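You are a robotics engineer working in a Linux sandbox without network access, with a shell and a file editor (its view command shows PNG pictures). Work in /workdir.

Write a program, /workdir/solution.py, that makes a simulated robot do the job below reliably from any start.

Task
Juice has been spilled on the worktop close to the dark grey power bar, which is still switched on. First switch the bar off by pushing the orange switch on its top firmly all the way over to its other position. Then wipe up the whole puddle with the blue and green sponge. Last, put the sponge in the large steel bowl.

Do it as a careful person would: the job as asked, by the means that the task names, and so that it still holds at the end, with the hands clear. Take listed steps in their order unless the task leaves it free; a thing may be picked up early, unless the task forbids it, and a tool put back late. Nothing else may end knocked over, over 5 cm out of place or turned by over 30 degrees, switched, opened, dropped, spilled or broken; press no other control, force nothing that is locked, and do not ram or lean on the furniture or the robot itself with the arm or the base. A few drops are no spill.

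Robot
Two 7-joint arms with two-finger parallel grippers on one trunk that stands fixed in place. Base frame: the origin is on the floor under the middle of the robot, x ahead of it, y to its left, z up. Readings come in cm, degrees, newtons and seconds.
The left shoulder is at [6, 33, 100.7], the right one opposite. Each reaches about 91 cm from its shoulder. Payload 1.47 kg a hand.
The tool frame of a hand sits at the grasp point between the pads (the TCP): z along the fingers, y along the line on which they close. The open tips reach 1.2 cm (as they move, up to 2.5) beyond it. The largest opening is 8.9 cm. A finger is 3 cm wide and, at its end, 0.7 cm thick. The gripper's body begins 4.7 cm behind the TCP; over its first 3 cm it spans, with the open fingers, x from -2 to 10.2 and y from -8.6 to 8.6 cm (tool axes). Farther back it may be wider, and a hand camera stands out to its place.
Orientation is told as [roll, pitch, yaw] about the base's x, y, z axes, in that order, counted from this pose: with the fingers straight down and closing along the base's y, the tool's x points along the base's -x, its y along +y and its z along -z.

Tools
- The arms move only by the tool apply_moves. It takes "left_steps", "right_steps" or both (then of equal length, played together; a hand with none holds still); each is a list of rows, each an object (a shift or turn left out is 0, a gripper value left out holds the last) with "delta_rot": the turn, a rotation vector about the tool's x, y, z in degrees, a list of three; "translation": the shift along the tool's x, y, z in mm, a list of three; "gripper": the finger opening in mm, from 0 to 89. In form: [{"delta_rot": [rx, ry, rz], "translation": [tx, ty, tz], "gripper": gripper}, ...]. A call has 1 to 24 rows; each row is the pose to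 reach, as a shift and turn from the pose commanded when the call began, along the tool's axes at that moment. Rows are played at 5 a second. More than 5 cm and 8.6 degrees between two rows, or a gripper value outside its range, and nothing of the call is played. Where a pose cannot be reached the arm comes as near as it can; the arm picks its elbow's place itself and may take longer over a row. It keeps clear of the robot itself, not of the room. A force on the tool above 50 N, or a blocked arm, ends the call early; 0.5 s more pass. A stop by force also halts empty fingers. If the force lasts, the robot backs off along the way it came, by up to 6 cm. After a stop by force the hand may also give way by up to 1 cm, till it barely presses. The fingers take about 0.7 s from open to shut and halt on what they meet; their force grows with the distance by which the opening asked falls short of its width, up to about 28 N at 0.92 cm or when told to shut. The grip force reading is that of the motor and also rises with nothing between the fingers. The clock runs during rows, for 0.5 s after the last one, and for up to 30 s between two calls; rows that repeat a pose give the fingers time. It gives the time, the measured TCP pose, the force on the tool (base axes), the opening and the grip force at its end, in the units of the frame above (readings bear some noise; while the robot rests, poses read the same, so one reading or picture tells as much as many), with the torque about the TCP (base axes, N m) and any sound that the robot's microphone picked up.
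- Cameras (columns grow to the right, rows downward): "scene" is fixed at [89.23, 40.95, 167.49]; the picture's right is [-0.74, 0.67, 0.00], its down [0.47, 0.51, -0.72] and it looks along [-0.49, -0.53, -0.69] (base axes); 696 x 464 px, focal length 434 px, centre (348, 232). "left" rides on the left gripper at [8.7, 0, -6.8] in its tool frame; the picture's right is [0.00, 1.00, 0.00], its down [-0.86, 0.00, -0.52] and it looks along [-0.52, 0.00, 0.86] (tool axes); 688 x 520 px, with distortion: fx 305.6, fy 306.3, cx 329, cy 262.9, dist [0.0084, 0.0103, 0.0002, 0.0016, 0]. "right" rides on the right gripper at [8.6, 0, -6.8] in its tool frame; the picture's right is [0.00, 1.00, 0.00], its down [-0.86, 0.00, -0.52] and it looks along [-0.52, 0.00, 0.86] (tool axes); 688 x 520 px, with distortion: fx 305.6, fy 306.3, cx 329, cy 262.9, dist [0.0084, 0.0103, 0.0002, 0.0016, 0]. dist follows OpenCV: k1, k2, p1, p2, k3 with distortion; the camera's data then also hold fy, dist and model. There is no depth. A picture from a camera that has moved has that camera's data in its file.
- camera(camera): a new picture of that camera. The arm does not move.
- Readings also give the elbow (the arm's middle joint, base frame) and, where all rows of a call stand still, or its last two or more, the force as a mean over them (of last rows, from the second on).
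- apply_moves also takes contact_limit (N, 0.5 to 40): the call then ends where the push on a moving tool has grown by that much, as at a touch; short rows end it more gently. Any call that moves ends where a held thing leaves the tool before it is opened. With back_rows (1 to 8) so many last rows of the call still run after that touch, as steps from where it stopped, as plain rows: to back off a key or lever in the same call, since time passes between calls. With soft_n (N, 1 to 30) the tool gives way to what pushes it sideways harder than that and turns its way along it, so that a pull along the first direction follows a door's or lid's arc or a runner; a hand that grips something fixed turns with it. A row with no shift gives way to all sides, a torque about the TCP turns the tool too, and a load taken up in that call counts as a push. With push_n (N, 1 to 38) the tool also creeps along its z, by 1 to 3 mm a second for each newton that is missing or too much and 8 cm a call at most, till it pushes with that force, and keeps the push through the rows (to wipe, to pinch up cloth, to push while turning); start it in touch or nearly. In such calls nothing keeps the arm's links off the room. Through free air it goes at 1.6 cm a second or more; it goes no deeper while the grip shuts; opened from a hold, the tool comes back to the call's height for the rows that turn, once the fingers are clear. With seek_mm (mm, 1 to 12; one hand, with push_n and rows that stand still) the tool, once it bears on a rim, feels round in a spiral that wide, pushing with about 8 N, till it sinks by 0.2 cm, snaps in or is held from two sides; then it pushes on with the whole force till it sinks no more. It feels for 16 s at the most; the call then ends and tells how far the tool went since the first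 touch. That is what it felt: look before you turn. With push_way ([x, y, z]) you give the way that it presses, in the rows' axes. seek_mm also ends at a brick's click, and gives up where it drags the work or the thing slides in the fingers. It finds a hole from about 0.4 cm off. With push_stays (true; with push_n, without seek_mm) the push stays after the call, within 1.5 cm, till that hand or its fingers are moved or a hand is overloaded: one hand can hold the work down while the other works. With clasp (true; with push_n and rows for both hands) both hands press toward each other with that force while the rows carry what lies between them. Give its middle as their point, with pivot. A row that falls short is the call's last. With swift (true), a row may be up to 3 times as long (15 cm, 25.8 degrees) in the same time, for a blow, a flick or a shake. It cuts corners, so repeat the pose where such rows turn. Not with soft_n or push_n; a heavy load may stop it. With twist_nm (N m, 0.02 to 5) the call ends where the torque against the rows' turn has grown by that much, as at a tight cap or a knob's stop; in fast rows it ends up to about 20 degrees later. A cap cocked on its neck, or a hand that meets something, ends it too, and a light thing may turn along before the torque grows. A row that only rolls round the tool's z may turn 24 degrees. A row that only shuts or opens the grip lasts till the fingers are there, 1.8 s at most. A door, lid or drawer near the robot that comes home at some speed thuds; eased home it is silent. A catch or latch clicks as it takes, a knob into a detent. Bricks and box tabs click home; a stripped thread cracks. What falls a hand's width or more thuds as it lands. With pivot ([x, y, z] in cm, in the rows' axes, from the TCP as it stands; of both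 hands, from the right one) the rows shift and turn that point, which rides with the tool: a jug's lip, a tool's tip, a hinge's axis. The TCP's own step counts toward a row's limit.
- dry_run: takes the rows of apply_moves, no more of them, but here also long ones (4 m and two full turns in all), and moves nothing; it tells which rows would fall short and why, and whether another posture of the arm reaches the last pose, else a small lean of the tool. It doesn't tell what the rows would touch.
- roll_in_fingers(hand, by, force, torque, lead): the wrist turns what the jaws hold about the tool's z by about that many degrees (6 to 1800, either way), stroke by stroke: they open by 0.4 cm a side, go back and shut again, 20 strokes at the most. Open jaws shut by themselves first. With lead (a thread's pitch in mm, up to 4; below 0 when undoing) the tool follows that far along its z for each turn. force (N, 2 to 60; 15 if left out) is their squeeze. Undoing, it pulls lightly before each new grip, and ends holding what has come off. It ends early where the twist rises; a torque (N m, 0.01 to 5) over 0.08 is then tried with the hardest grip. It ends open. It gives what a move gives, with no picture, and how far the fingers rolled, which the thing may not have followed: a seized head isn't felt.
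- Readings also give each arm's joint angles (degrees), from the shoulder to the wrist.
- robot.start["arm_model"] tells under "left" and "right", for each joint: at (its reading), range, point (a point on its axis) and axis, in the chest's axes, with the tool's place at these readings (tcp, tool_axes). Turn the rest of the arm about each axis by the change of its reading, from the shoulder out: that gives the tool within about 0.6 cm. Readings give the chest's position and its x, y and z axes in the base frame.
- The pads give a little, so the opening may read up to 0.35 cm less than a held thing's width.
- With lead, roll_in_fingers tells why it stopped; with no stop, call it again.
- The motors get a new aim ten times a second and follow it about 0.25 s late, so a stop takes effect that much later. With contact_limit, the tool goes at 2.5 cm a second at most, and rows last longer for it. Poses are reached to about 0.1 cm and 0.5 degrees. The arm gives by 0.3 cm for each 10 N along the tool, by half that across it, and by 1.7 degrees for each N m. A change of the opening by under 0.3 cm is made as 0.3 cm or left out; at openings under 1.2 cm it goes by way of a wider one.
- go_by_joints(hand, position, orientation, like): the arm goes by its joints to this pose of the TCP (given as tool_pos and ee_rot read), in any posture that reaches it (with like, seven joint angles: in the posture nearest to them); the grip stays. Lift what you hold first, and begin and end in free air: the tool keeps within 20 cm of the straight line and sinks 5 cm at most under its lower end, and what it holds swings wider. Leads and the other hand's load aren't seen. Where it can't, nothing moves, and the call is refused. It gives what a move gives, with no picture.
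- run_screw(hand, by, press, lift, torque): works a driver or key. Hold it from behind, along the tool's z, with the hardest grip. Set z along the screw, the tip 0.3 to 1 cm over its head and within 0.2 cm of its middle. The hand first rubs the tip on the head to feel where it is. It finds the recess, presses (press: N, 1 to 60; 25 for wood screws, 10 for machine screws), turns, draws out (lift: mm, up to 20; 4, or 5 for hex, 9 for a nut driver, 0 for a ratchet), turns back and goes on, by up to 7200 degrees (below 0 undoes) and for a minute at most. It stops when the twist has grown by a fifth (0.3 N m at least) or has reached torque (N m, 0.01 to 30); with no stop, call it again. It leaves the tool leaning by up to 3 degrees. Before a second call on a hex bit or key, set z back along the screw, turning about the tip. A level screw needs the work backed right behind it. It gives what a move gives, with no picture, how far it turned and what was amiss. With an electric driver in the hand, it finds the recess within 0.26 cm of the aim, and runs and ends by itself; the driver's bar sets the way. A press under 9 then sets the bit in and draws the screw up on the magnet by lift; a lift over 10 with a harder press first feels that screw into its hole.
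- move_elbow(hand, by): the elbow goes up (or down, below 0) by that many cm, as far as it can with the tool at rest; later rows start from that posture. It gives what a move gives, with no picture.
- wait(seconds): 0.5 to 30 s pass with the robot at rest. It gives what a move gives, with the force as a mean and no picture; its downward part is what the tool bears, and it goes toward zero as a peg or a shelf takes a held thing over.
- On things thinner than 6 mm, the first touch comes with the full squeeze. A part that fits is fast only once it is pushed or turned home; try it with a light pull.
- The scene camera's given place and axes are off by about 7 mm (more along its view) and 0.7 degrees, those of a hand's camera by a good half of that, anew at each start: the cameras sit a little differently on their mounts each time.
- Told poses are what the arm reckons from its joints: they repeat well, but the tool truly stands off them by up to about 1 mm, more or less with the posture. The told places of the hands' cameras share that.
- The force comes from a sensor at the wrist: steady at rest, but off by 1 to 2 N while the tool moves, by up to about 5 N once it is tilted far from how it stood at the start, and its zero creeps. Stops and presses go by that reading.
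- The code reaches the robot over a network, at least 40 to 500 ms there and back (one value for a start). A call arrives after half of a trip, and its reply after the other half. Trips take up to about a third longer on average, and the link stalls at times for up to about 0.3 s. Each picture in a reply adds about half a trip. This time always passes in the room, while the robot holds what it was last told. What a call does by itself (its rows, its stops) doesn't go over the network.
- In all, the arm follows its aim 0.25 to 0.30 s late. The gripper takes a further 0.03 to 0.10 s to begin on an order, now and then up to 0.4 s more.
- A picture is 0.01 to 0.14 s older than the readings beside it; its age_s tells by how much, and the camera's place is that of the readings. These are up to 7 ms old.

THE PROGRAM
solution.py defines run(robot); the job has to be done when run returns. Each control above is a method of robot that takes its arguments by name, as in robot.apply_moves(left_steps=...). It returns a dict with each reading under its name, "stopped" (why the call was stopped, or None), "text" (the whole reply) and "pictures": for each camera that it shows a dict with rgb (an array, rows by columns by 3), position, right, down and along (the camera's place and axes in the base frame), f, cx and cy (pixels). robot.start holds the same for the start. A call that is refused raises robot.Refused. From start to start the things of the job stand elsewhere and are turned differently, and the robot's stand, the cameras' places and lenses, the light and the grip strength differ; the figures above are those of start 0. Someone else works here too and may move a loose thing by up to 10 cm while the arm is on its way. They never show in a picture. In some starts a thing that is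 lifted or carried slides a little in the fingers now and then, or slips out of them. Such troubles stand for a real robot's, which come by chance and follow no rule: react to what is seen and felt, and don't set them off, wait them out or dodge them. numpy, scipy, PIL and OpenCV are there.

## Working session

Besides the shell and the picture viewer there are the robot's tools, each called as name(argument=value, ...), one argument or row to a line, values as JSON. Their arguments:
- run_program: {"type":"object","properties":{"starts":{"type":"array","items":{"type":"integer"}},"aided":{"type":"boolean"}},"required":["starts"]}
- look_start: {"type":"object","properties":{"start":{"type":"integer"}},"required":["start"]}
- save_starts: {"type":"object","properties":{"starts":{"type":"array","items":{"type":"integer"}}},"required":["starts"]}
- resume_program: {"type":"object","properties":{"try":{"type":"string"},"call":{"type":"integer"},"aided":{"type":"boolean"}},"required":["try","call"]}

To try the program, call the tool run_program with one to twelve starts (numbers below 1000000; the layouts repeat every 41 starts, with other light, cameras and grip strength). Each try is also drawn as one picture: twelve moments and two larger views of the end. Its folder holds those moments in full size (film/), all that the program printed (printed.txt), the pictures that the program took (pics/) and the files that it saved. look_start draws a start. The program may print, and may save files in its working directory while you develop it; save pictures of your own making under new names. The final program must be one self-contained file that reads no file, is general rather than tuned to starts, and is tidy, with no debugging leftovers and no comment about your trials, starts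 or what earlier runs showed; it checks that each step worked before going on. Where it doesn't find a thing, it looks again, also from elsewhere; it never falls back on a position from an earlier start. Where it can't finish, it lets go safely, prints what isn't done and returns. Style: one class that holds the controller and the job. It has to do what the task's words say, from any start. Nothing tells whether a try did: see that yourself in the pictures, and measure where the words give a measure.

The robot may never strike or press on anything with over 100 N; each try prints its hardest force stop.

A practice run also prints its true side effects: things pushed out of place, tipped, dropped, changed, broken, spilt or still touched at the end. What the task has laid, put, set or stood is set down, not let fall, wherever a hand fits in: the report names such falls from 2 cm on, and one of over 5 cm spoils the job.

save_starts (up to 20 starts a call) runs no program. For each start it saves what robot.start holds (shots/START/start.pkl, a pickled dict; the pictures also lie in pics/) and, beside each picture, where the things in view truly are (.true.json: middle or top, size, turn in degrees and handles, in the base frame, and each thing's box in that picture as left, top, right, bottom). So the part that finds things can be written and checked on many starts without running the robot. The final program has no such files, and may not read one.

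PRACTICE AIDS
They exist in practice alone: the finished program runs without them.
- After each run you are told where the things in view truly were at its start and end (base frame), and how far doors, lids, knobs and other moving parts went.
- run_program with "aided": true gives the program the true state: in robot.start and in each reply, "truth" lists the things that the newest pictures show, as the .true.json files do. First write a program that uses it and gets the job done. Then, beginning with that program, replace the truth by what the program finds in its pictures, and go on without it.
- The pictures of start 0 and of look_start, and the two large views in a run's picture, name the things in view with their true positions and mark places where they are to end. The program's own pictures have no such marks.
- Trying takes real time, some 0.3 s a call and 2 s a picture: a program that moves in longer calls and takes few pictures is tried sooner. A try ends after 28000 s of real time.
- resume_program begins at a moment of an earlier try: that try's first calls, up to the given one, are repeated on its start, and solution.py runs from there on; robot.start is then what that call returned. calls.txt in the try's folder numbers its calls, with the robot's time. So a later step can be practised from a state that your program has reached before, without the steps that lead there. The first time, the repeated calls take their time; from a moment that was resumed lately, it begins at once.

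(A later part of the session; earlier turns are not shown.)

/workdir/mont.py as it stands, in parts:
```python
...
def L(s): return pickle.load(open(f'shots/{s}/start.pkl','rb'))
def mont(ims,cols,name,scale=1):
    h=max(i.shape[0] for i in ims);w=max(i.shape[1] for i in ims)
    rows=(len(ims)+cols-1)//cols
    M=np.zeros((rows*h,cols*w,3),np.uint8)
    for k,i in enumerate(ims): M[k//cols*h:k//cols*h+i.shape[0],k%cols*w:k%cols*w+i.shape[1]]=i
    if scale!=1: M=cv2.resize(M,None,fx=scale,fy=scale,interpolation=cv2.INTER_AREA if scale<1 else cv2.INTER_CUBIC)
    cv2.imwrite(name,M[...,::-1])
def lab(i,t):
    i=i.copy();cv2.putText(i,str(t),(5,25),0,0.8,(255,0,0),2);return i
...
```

View /workdir/view/scene0.png

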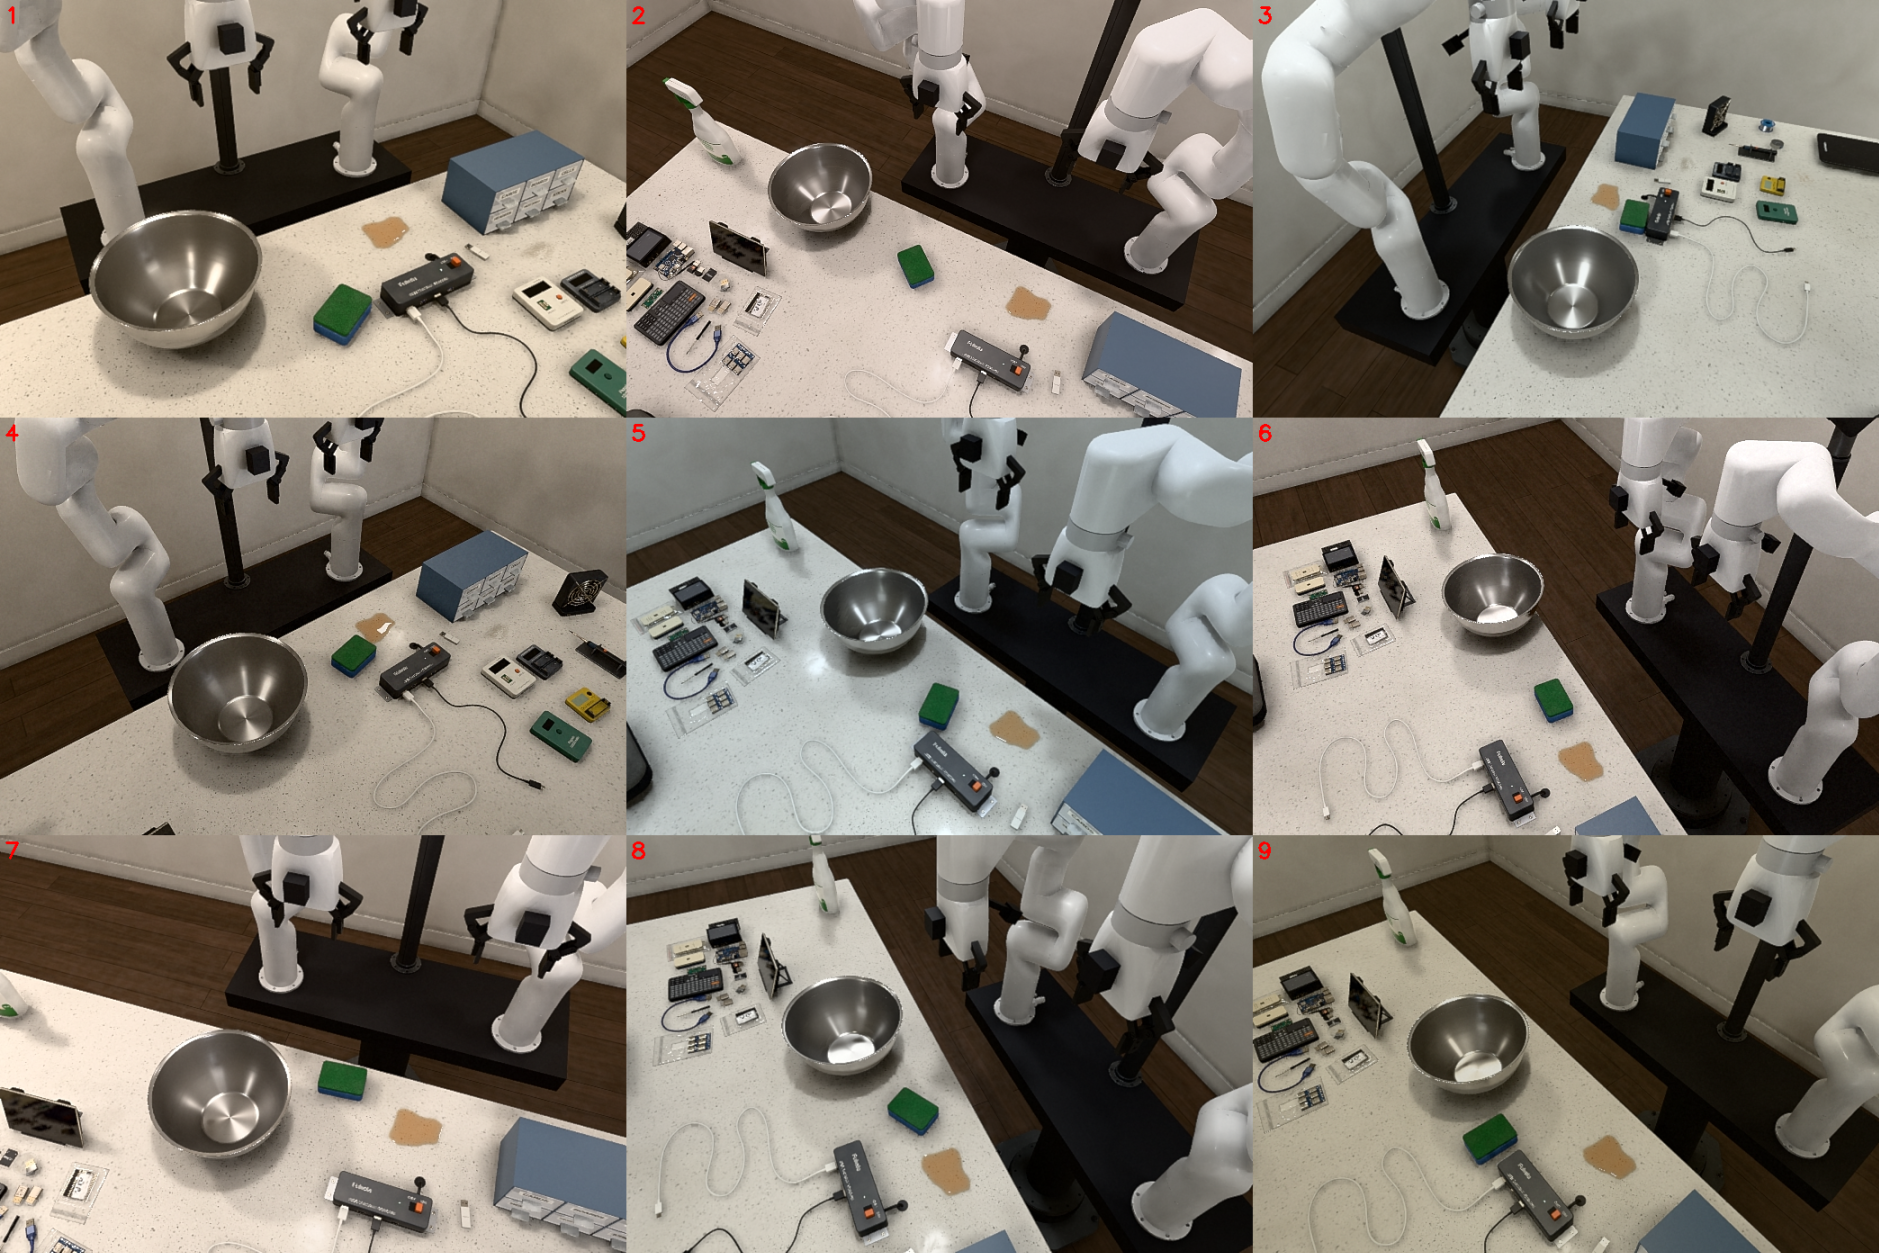

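View /workdir/view/scene10.png

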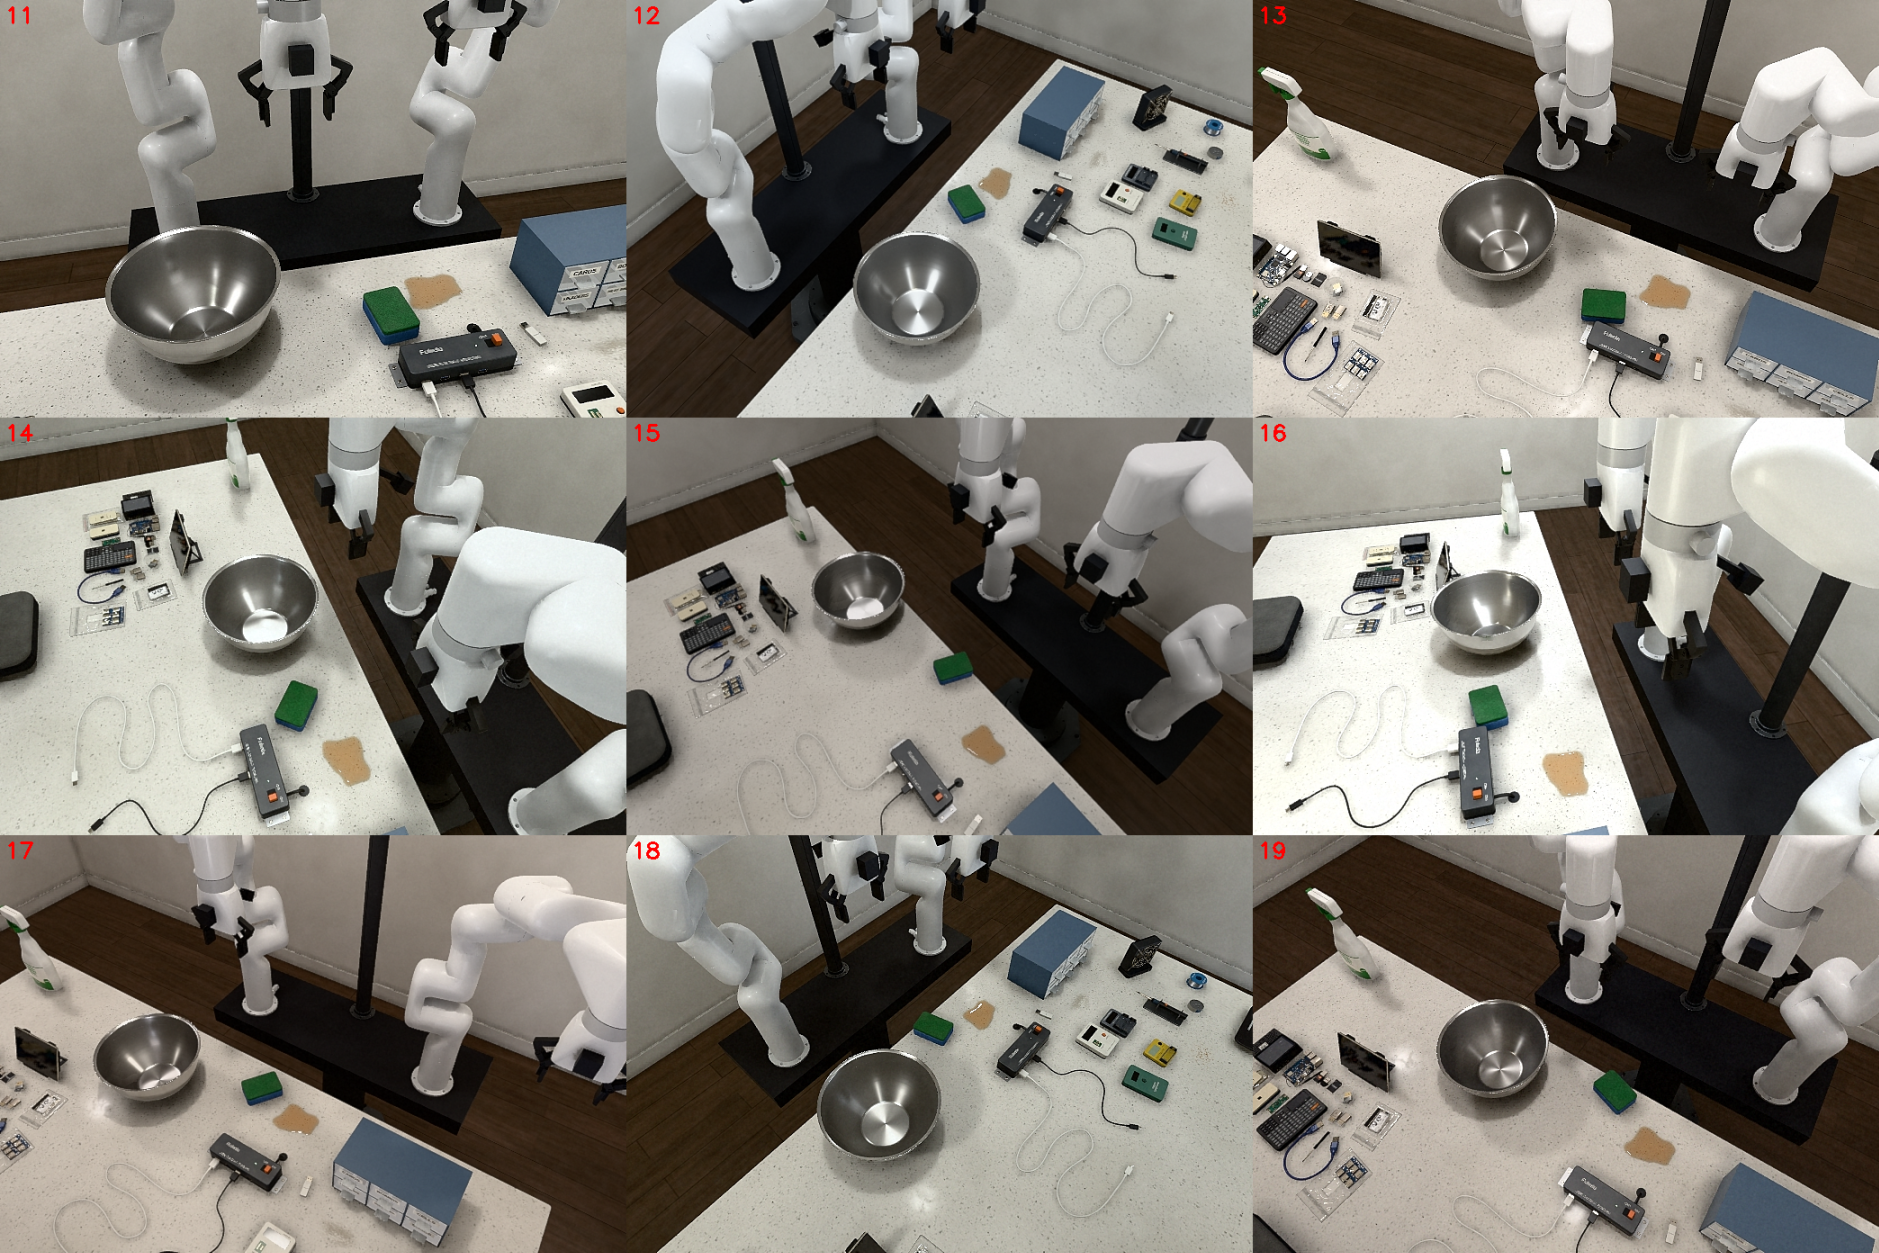

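```bash
cd /workdir; cat > m2.py <<'E'
from mont import *
mont([lab(L(s)['pictures']['left']['rgb'],s) for s in [1,2,3,4,9,12,16,17,19]],3,'view/left0.png',0.9)
mont([lab(L(s)['pictures']['scene']['rgb'],s) for s in range(21,30)],3,'view/scene20.png',0.9)
for s in list(range(20))+list(range(21,31)):
    d=L(s);T={}
    for c in ['scene','left','right']:
        for t in json.load(open(f'shots/{s}/pics/000_{c}.true.json'))['things']: T[t['name']]=t
    sw=T.get('power bar switch',{})
    c=np.array(T['sponge']['corners']);e=c[1]-c[0];e2=c[2]-c[1]
    lo=e if np.hypot(*e[:2])>np.hypot(*e2[:2]) else e2
    print(s,'sw',sw.get('centre'),sw.get('axis'),sw.get('now'),'sp',T['sponge']['centre'],round(np.degrees(np.arctan2(lo[1],lo[0]))%180),np.round([np.hypot(*e[:2]),np.hypot(*e2[:2])],1),T['sponge']['top_z'],'bowl',T['steel mixing bowl']['centre'],T.get('parts chest',{}).get('centre'),[ (round(d['pictures'][c]['f']),d['pictures'][c]['rgb'].shape[:2]) for c in ['scene','left','right']],d['chest position'])
E
python3 m2.py
```

```text
0 sw [65.3, 20.3, 93.9] [0.0, 1.0, 0.0] 1.0 sp [61.2, -11.0, 91.6] 94 [9. 6.] 93.2 bowl [49.1, -35.7, 96.2] [53.0, 46.0, 95.6] [(434, (464, 696)), (306, (520, 688)), (306, (520, 688))] [0.01, 0.01, 100.69]
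1 sw [65.3, 15.3, 93.9] [0.0, 1.0, 0.0] 1.0 sp [64.2, -7.8, 91.6] 119 [8.9 6. ] 93.2 bowl [51.0, -30.2, 96.2] [53.0, 41.0, 95.6] [(572, (464, 696)), (306, (520, 688)), (306, (520, 688))] [-0.01, 0.01, 100.7]
2 sw [60.3, 10.3, 93.9] [0.0, 1.0, 0.0] 1.0 sp [48.4, -21.5, 91.6] 53 [6.1 8.9] 93.2 bowl [43.5, -51.3, 96.2] [48.0, 36.0, 95.6] [(464, (464, 696)), (306, (520, 688)), (306, (520, 688))] [-0.02, 0.02, 100.69]
3 sw [60.3, 10.3, 93.9] [0.0, 1.0, 0.0] 1.0 sp [53.7, 0.1, 91.6] 94 [8.9 6. ] 93.2 bowl [47.6, -30.4, 96.2] None [(442, (464, 696)), (306, (520, 688)), (306, (520, 688))] [0.01, -0.02, 100.7]
4 sw [60.3, 15.3, 93.9] [0.0, 1.0, 0.0] 1.0 sp [49.3, 0.5, 91.6] 102 [8.9 6. ] 93.2 bowl [48.6, -27.7, 96.2] None [(485, (464, 696)), (306, (520, 688)), (306, (520, 688))] [-0.01, -0.01, 100.7]
5 sw [60.3, 15.3, 93.9] [0.0, 1.0, 0.0] 1.0 sp [51.9, -3.2, 91.6] 23 [6.  8.9] 93.2 bowl [47.1, -30.4, 96.2] [48.0, 41.0, 95.6] [(449, (464, 696)), (306, (520, 688)), (306, (520, 688))] [0.01, -0.01, 100.69]
6 sw [70.3, 15.3, 93.9] [0.0, 1.0, 0.0] 1.0 sp [52.6, -4.3, 91.6] 87 [5.9 8.9] 93.2 bowl [53.7, -36.0, 96.2] None [(617, (464, 696)), (306, (520, 688)), (306, (520, 688))] [-0.0, -0.02, 100.68]
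7 sw [65.3, 15.3, 93.9] [0.0, 1.0, 0.0] 1.0 sp [43.7, -4.6, 91.6] 94 [8.9 5.9] 93.2 bowl [58.0, -24.0, 96.2] [53.0, 41.0, 95.6] [(546, (464, 696)), (306, (520, 688)), (306, (520, 688))] [-0.0, -0.0, 100.72]
8 sw [65.3, 15.3, 93.9] [0.0, 1.0, 0.0] 1.0 sp [50.5, -2.2, 91.6] 122 [8.9 6. ] 93.2 bowl [58.0, -24.0, 96.2] None [(482, (464, 696)), (306, (520, 688)), (306, (520, 688))] [0.01, 0.01, 100.71]
9 sw [70.3, 15.3, 93.9] [0.0, 1.0, 0.0] 1.0 sp [70.7, -5.8, 91.6] 178 [9.  5.9] 93.2 bowl [63.0, -24.0, 96.2] None [(469, (464, 696)), (306, (520, 688)), (306, (520, 688))] [0.01, -0.0, 100.71]
10 sw [65.3, 15.3, 93.9] [0.0, 1.0, 0.0] 1.0 sp [48.9, -7.9, 91.6] 7 [6.  8.9] 93.2 bowl [54.7, -30.6, 96.2] [53.0, 41.0, 95.6] [(471, (464, 696)), (306, (520, 688)), (306, (520, 688))] [-0.01, 0.01, 100.7]
11 sw [65.3, 15.3, 93.9] [0.0, 1.0, 0.0] 1.0 sp [54.7, 2.1, 91.6] 6 [5.9 9. ] 93.2 bowl [50.5, -28.3, 96.2] [53.0, 41.0, 95.6] [(610, (464, 696)), (306, (520, 688)), (306, (520, 688))] [-0.01, -0.01, 100.71]
12 sw [65.3, 20.3, 93.9] [0.0, 1.0, 0.0] 1.0 sp [47.0, 4.9, 91.6] 149 [9.  6.1] 93.2 bowl [54.1, -26.5, 96.2] [53.0, 46.0, 95.6] [(632, (464, 696)), (306, (520, 688)), (306, (520, 688))] [0.01, 0.0, 100.72]
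13 sw [60.3, 15.3, 93.9] [0.0, 1.0, 0.0] 1.0 sp [53.4, 0.6, 91.6] 109 [8.9 6. ] 93.2 bowl [49.5, -26.5, 96.2] [48.0, 41.0, 95.6] [(637, (464, 696)), (306, (520, 688)), (306, (520, 688))] [-0.01, 0.01, 100.71]
14 sw [60.3, 15.3, 93.9] [0.0, 1.0, 0.0] 1.0 sp [50.3, -1.9, 91.6] 49 [6.  8.9] 93.2 bowl [51.1, -25.0, 96.2] [48.0, 41.0, 95.6] [(481, (464, 696)), (306, (520, 688)), (306, (520, 688))] [-0.02, -0.02, 100.71]
15 sw [70.3, 15.3, 93.9] [0.0, 1.0, 0.0] 1.0 sp [47.0, -8.4, 91.6] 161 [9. 6.] 93.2 bowl [54.8, -41.2, 96.2] None [(424, (464, 696)), (306, (520, 688)), (306, (520, 688))] [-0.01, -0.0, 100.69]
16 sw [60.3, 15.3, 93.9] [0.0, 1.0, 0.0] 1.0 sp [57.2, -5.1, 91.7] 99 [9. 6.] 93.4 bowl [54.5, -28.6, 96.2] [48.0, 41.0, 95.6] [(491, (464, 696)), (306, (520, 688)), (306, (520, 688))] [-0.01, -0.0, 100.69]
17 sw [65.3, 15.3, 93.9] [0.0, 1.0, 0.0] 1.0 sp [46.5, -0.4, 91.6] 145 [8.9 6. ] 93.2 bowl [58.0, -26.0, 96.2] [53.0, 41.0, 95.6] [(526, (464, 696)), (306, (520, 688)), (306, (520, 688))] [-0.02, 0.01, 100.7]
18 sw [65.3, 10.3, 93.9] [0.0, 1.0, 0.0] 1.0 sp [43.1, -6.6, 91.6] 13 [5.9 8.9] 93.2 bowl [52.6, -34.3, 96.2] [53.0, 36.0, 95.6] [(442, (464, 696)), (306, (520, 688)), (306, (520, 688))] [-0.01, -0.02, 100.7]
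19 sw [65.3, 15.3, 93.9] [0.0, 1.0, 0.0] 1.0 sp [42.2, -1.7, 91.6] 72 [6.  8.9] 93.2 bowl [52.2, -29.6, 96.2] None [(465, (464, 696)), (306, (520, 688)), (306, (520, 688))] [-0.01, 0.0, 100.72]
21 sw [70.3, 10.3, 93.9] [0.0, 1.0, 0.0] 1.0 sp [69.4, -13.7, 91.6] 177 [8.9 6. ] 93.2 bowl [54.4, -45.8, 96.2] [58.0, 36.0, 95.6] [(432, (464, 696)), (306, (520, 688)), (306, (520, 688))] [-0.01, -0.0, 100.7]
22 sw [70.3, 15.3, 93.9] [0.0, 1.0, 0.0] 1.0 sp [60.8, -0.6, 91.6] 107 [9. 6.] 93.2 bowl [59.9, -24.9, 96.2] None [(474, (464, 696)), (306, (520, 688)), (306, (520, 688))] [-0.01, 0.01, 100.71]
23 sw [65.3, 15.3, 93.9] [0.0, 1.0, 0.0] 1.0 sp [50.6, -3.3, 91.6] 57 [6.1 9. ] 93.2 bowl [51.7, -29.3, 96.2] [53.0, 41.0, 95.6] [(359, (464, 696)), (306, (520, 688)), (306, (520, 688))] [-0.02, -0.02, 100.69]
24 sw [70.3, 15.3, 93.9] [0.0, 1.0, 0.0] 1.0 sp [63.4, 2.5, 91.6] 8 [6.  9.1] 93.4 bowl [59.6, -31.2, 96.2] [58.0, 41.0, 95.6] [(469, (464, 696)), (306, (520, 688)), (306, (520, 688))] [-0.01, 0.01, 100.69]
25 sw [60.3, 15.3, 93.9] [0.0, 1.0, 0.0] 1.0 sp [52.1, -2.1, 91.6] 114 [9.  5.9] 93.2 bowl [48.9, -22.7, 96.2] None [(462, (464, 696)), (306, (520, 688)), (306, (520, 688))] [-0.02, 0.0, 100.69]
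26 sw [70.3, 15.3, 93.9] [0.0, 1.0, 0.0] 1.0 sp [55.9, -1.8, 91.6] 106 [9.  5.9] 93.2 bowl [57.9, -25.4, 96.2] None [(637, (464, 696)), (306, (520, 688)), (306, (520, 688))] [-0.01, -0.01, 100.69]
27 sw [70.3, 10.3, 93.9] [0.0, 1.0, 0.0] 1.0 sp [64.1, -5.0, 91.6] 102 [9.  5.9] 93.2 bowl [58.9, -29.5, 96.2] None [(480, (464, 696)), (306, (520, 688)), (306, (520, 688))] [-0.0, 0.0, 100.71]
28 sw [65.3, 15.3, 93.9] [0.0, 1.0, 0.0] 1.0 sp [45.2, 0.4, 91.6] 95 [8.9 6. ] 93.2 bowl [51.3, -33.8, 96.2] [53.0, 41.0, 95.6] [(455, (464, 696)), (306, (520, 688)), (306, (520, 688))] [0.01, -0.01, 100.69]
29 sw [70.3, 10.3, 93.9] [0.0, 1.0, 0.0] 1.0 sp [49.0, -13.1, 91.6] 96 [9. 6.] 93.2 bowl [53.9, -34.8, 96.2] [58.0, 36.0, 95.6] [(522, (464, 696)), (306, (520, 688)), (306, (520, 688))] [-0.0, -0.0, 100.72]
30 sw [70.3, 20.3, 93.9] [0.0, 1.0, 0.0] 1.0 sp [55.9, 4.8, 91.6] 19 [6. 9.] 93.2 bowl [57.8, -22.1, 96.2] None [(637, (464, 696)), (306, (520, 688)), (306, (520, 688))] [-0.0, 0.0, 100.71]
```

View /workdir/view/left0.png

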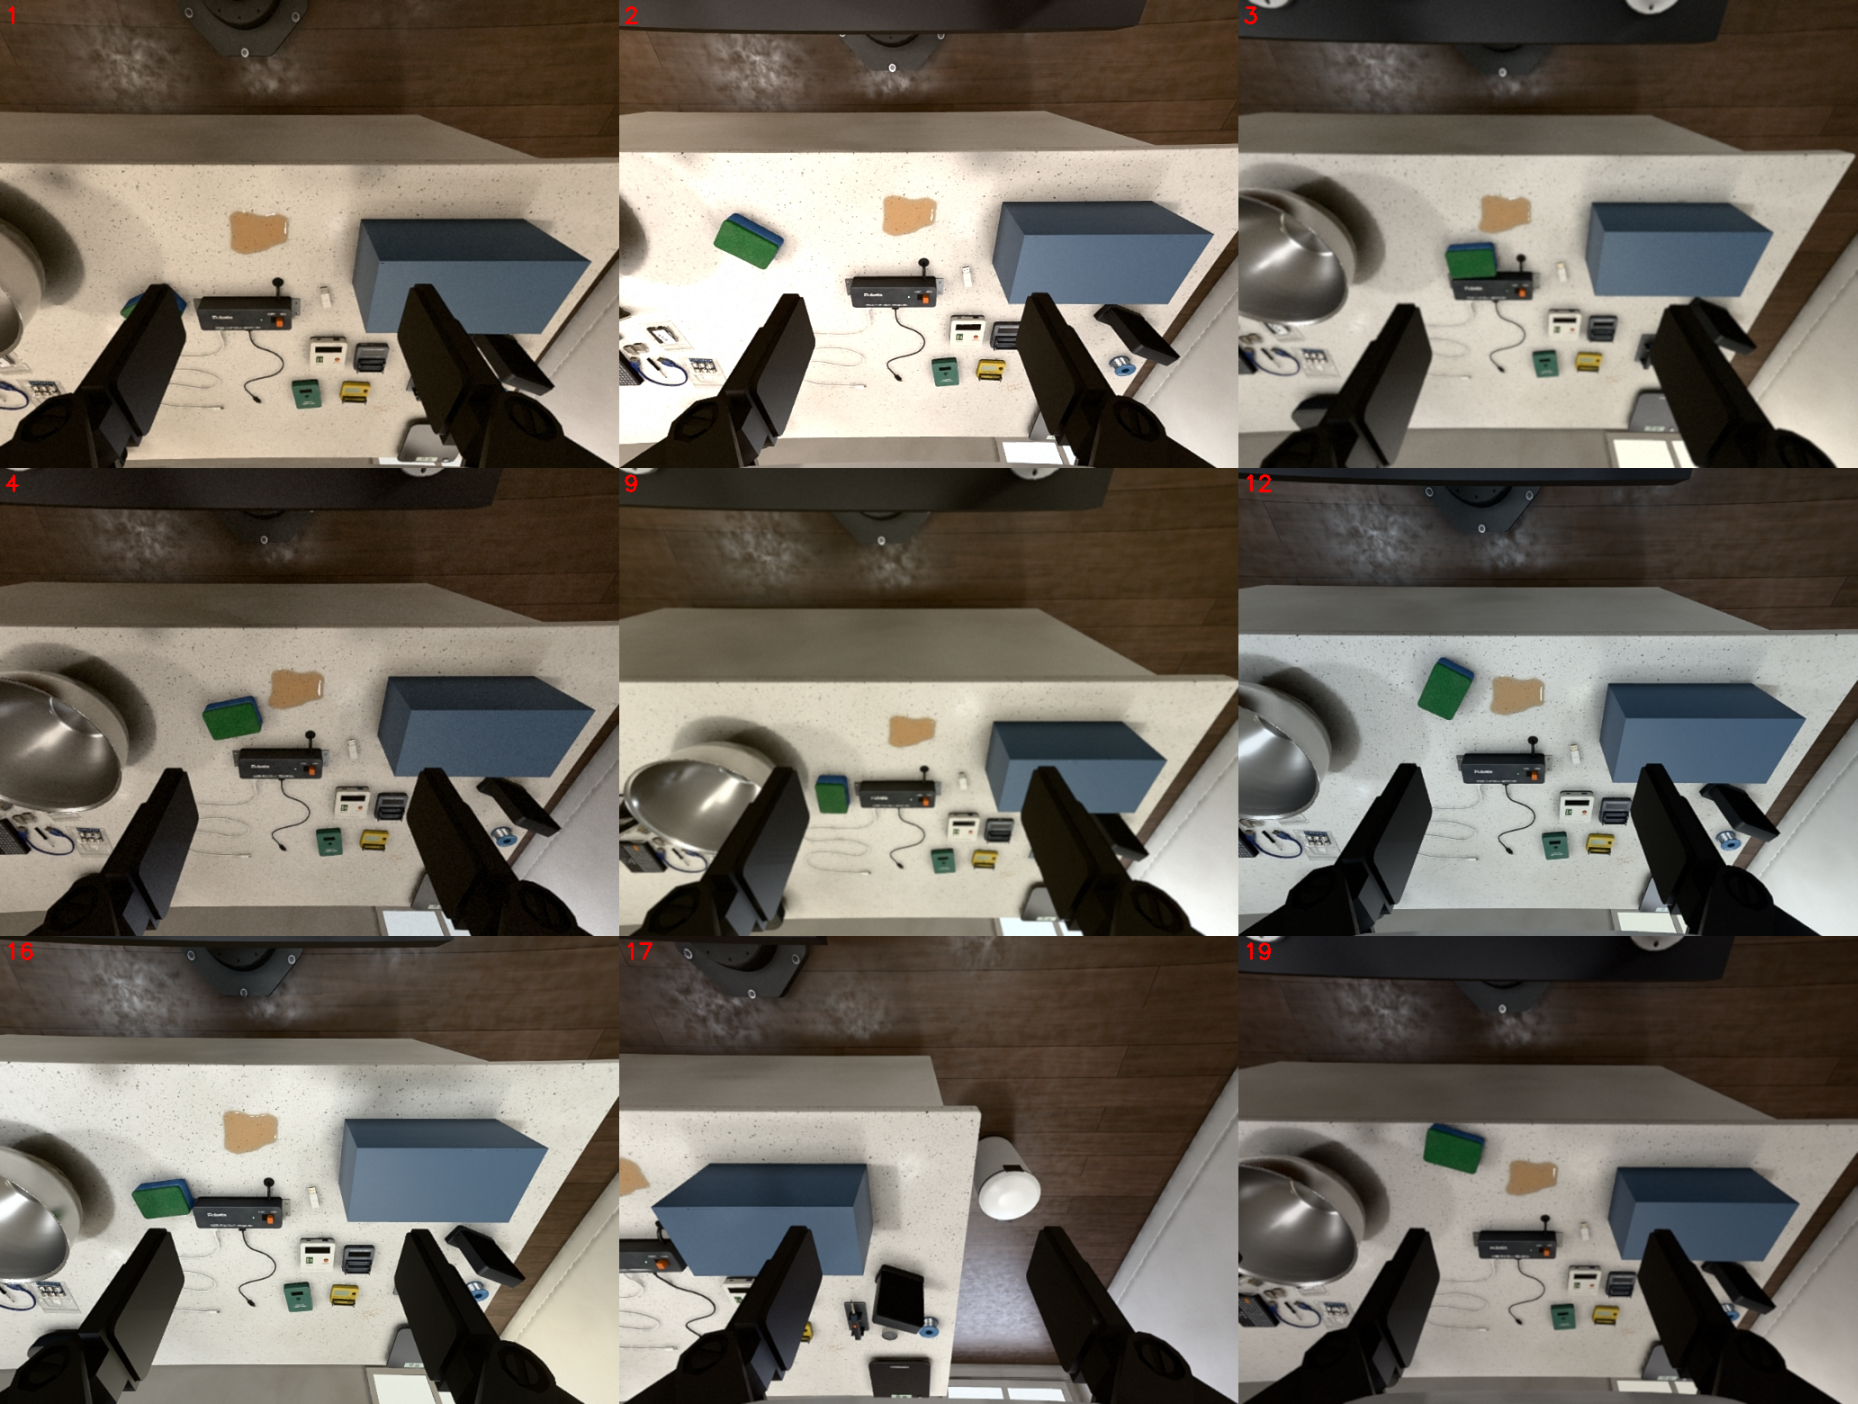

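View /workdir/view/scene20.png

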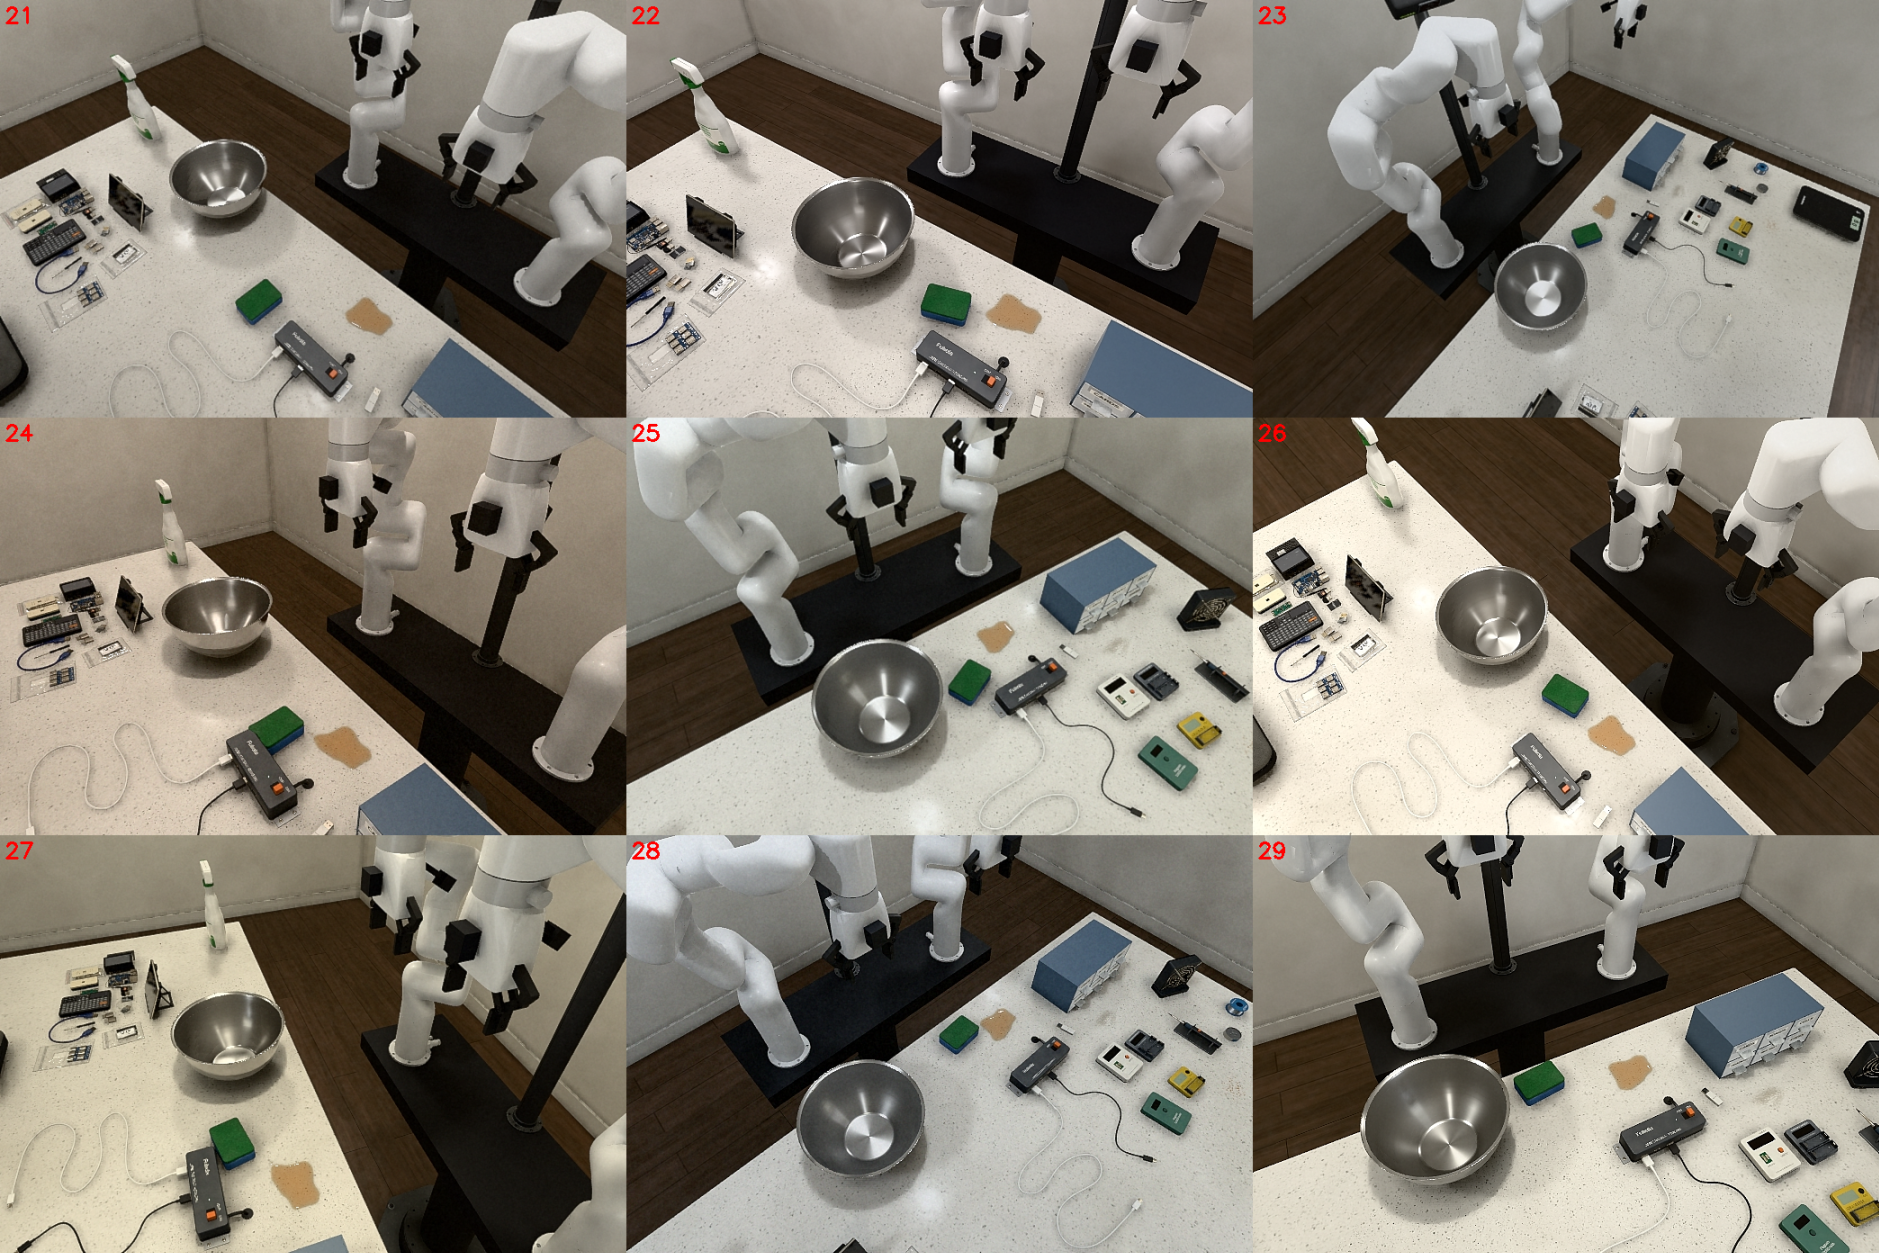

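```bash
cd /workdir; mkdir -p dev; cat > dev/base.py <<'E'
import numpy as np, cv2, pickle, time
from scipy.spatial.transform import Rotation as Rot
DOWN=np.diag([-1.,1.,-1.])
def ori(yaw,tilt=0.):
    "tilt>0: fingers lean to the camera's side (camera rises)"
    return Rot.from_euler('z',yaw,degrees=True).as_matrix()@DOWN@Rot.from_euler('y',tilt,degrees=True).as_matrix()
class B:
    def __init__(s,robot):
        s.r=robot;s.st=robot.start;s.n=0;s.log=[]
    def pose(s,h):
        return np.array(s.st[h+'_tool_pos'],float),Rot.from_euler('xyz',s.st[h+'_ee_rot'],degrees=True).as_matrix()@DOWN
    def rows(s,h,pts,grip=None):
        p0,R0=s.pose(h);out=[]
        for p,R in pts:
            row={'translation':(R0.T@(p-p0)*10).tolist(),'delta_rot':Rot.from_matrix(R0.T@R).as_rotvec(degrees=True).tolist()}
            if grip is not None: row['gripper']=grip
            out.append(row)
        return out
    def call(s,h,rows,**k):
        s.st=s.r.apply_moves(**{h+'_steps':rows},**k)
        print('>',h,len(rows),k,'t',s.st['clock'],s.st[h+'_tool_pos'],s.st[h+'_ee_rot'],'F',s.st[h+'_ft_force'],'T',s.st[h+'_ft_torque'],'w',s.st[h+'_width'],s.st[h+'_gripper_force'],'J',s.st[h+'_joint angles'],'stop',s.st['stopped'],list(s.st.get('pictures',{})))
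        extra=[l for l in s.st['text'].split('\n') if not l.startswith(('left_','right_','clock','chest'))]
        if extra: print('   ',extra)
        return s.st
    def move(s,h,p,R=None,grip=None,step=3.5,turn=7.,**k):
        p0,R0=s.pose(h);p=np.array(p,float);R=R0 if R is None else R
        rv=Rot.from_matrix(R0.T@R).as_rotvec()
        n=int(max(1,np.ceil(np.linalg.norm(p-p0)/step),np.ceil(np.degrees(np.linalg.norm(rv))/turn)))
        pts=[(p0+(p-p0)*i/n,R0@Rot.from_rotvec(rv*i/n).as_matrix()) for i in range(1,n+1)]
        for i in range(0,n,24):
            s.call(h,s.rows(h,pts[i:i+24],grip),**k)
            if s.st['stopped']: break
        return s.st
    def grip(s,h,mm,n=3):
        return s.call(h,[{'gripper':mm}]*n)
    def pic(s,c,name=None):
        s.st=s.r.camera(camera=c);p=s.st['pictures'][c]
        s.n+=1
        pickle.dump(s.st,open(f'p{s.n:02d}_{name or c}.pkl','wb'))
        return p
    def truth(s,name):
        for t in s.st.get('truth',[]):
            if t['name']==name: return t
E
cat > dev/e1.py <<'E'
def run(robot):
    b=B(robot)
    print(robot.start['truth'])
    print([m for m in dir(robot) if not m.startswith('_')])
    sw=np.array(b.truth('power bar switch')['centre'])
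    b.move('right',[35,-30,125],ori(0))
    b.move('left',sw+[0,0,16],ori(0));b.pic('left')
    b.move('left',sw+[3,0,6],ori(0));b.pic('left')
    b.move('left',sw+[0,-8,10],ori(0));b.pic('left')
    b.move('left',sw+[-2,0,14],ori(90));b.pic('left')
    b.move('left',sw+[0,-3,7],ori(90));b.pic('left')
    b.move('left',sw+[-4,-4,14],ori(170,20));b.pic('left')
    b.move('left',sw+[-7,-2,7],ori(170,20));b.pic('left')
    b.move('left',sw+[-4,0,14],ori(90))
    b.move('left',sw+[0,0,10],ori(0),grip=0);b.grip('left',0);b.pic('left');b.pic('scene')
    b.move('left',sw+[0,-6,5],ori(0))
    b.move('left',sw+[0,-6,-1],ori(0),step=0.3,contact_limit=3);b.pic('left')
    b.move('left',sw+[0,-6,5],ori(0))
    b.move('left',sw+[0,0,5],ori(0))
    b.move('left',sw+[0,0,-1],ori(0),step=0.3,contact_limit=3);b.pic('left')
    b.move('left',sw+[0,0,6],ori(0))
    b.move('left',sw+[-21,0,6],ori(0))
    b.move('left',sw+[-21,0,0],ori(0))
    b.move('left',sw+[-21,0,-4],ori(0),step=0.3,contact_limit=3);b.pic('left')
    b.move('left',sw+[-21,0,16],ori(0))
    print(b.st['text'])
    print(robot.dry_run(left_steps=[{'translation':[-500,0,0]}]))
E
cat dev/base.py dev/e1.py > solution.py
```

```text
(no output)
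```

run_program(
  starts=[3],
  aided=true,
)

```text
start 3: the program crashed; ended at 5 s after 3 calls; force stops 0; side effects: sponge was laid on the spill, not wiped over it; picture: runs/003_start3/film.png
truly, at the start (base frame, cm): power bar switch middle [60.3, 10.3, 93.9], slid to 1.0 (shut 0.0, open 1.0); sponge middle [53.7, 0.1, 91.6]; steel mixing bowl middle [47.6, -30.4, 96.2], turned 16.0 degrees; cards drawer middle [48.5, 27.7, 97.5], slid to 0.0 (shut 0.0, open 10.0)
truly, at the end (base frame, cm): power bar switch middle [60.3, 10.3, 93.9], slid to 1.0 (shut 0.0, open 1.0); sponge middle [53.7, 0.1, 91.6]; steel mixing bowl middle [47.6, -30.4, 96.2], turned 16.0 degrees; black wide plug middle [64.3, 4.0, 91.2], turned 90.0 degrees; system master stick middle [57.6, 18.7, 90.4], turned 102.0 degrees; white wide plug middle [64.3, -2.0, 91.2], turned 90.0 degrees; cards drawer middle [48.5, 27.7, 97.5], slid to 0.0 (shut 0.0, open 10.0); card writer middle [73.5, 20.0, 91.0], turned 90.0 degrees; write button middle [74.1, 22.0, 91.9], slid to -0.0 (shut 0.0, open 0.1); black charging lead middle [78.9, 5.7, 90.3]; headers drawer middle [48.5, 27.7, 92.0], slid to 0.0 (shut 0.0, open 10.0); boards drawer middle [48.5, 36.0, 97.5], slid to 0.0 (shut 0.0, open 10.0); cell charger middle [75.0, 29.5, 91.1], turned 90.0 degrees; parts chest middle [48.0, 36.0, 95.6], turned 90.0 degrees; heat sinks drawer middle [48.5, 36.0, 92.0], slid to 0.0 (shut 0.0, open 10.0); power bank button middle [88.4, 15.9, 91.7], slid to -0.0 (shut 0.0, open 0.1)
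truly, parts that move: power bar switch slides from 0 (shut) to 10 (open) mm: 10 at the start, 10 to 10 on the way, 10 at the end; cards drawer slides from 0 (shut) to 100 (open) mm: 0 at the start, 0 to 0 on the way, 0 at the end; headers drawer slides from 0 (shut) to 100 (open) mm: 0 at the start, 0 to 0 on the way, 0 at the end; boards drawer slides from 0 (shut) to 100 (open) mm: 0 at the start, 0 to 0 on the way, 0 at the end; heat sinks drawer slides from 0 (shut) to 100 (open) mm: 0 at the start, 0 to 0 on the way, 0 at the end; write button slides from 0 (shut) to 1 (open) mm: -0 at the start, -0 to -0 on the way, -0 at the end; power bank button slides from 0 (shut) to 1 (open) mm: -0 at the start, -0 to -0 on the way, -0 at the end
[{'name': 'power bar switch', 'centre': [60.3, 10.3, 93.9], 'handles': [[60.3, 10.3, 94.0]], 'moves': 'slides', 'axis': [0.0, 1.0, 0.0], 'now': 1.0, 'shut_open': [0.0, 1.0]}, {'name': 'sponge', 'centre': [53.7, 0.1, 91.6], 'corners': [[50.4, 4.3, 90.3], [51.0, -4.6, 91.7], [57.0, -4.1, 90.3], [56.3, 4.8, 90.3]], 'top_z': 93.2}, {'name': 'steel mixing bowl', 'centre': [47.6, -30.4, 96.2], 'size': [26.0, 25.6, 12.5], 'yaw': 16.0, 'tilt': 0, 'foot_top_z': [90.0, 102.5]}, {'name': 'cards drawer', 'centre': [48.5, 27.7, 97.5], 'handles': [[55.5, 27.7, 97.2]], 'moves': 'slides', 'axis': [1.0, 0.0, 0.0], 'now': 0.0, 'shut_open': [0.0, 10.0]}]
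['Refused', 'start']
> right 5 {} t 1.7 [34.99, -30.02, 125.0] [0.1, 0.1, 0.1] F [0.6, 0.3, -0.4] T [-0.05, 0.1, -0.01] w 8.88 0.0 J [43.4, -27.4, -21.8, 91.6, -10.6, 113.8, -160.5] stop None []
    ["right joints allow a turn about the tool's z of: [360.0, -80.0]"]
> left 11 {} t 5.3 [60.27, 10.35, 109.97] [0.0, 0.0, 0.0] F [-0.1, 0.0, -0.2] T [-0.01, -0.01, 0.0] w 8.88 0.0 J [29.6, 26.2, -10.9, 60.4, 4.8, 93.8, -159.9] stop None []
    ["left joints allow a turn about the tool's z of: [20.0, -350.0]"]
Traceback (most recent call last):
  File "solution.py", line 51, in run
    b.move('left',sw+[3,0,6],ori(0));b.pic('left')
    ~~~~~~^^^^^^^^^^^^^^^^^^^^^^^^^^
  File "solution.py", line 26, in move
    p0,R0=s.pose(h);p=np.array(p,float);R=R0 if R is None else R
          ~~~~~~^^^
  File "solution.py", line 11, in pose
    return np.array(s.st[h+'_tool_pos'],float),Rot.from_euler('xyz',s.st[h+'_ee_rot'],degrees=True).as_matrix()@DOWN
                    ~~~~^^^^^^^^^^^^^^^
KeyError: 'left_tool_pos'
```

```bash
cd /workdir; python3 - <<'E'
s=open('dev/base.py').read()
s=s.replace("s.st=s.r.camera(camera=c);p=s.st['pictures'][c]","got=s.r.camera(camera=c);p=got['pictures'][c];s.st={**s.st,**got}")
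open('dev/base.py','w').write(s)
E
cat dev/base.py dev/e1.py > solution.py
```

```text
(no output)
```

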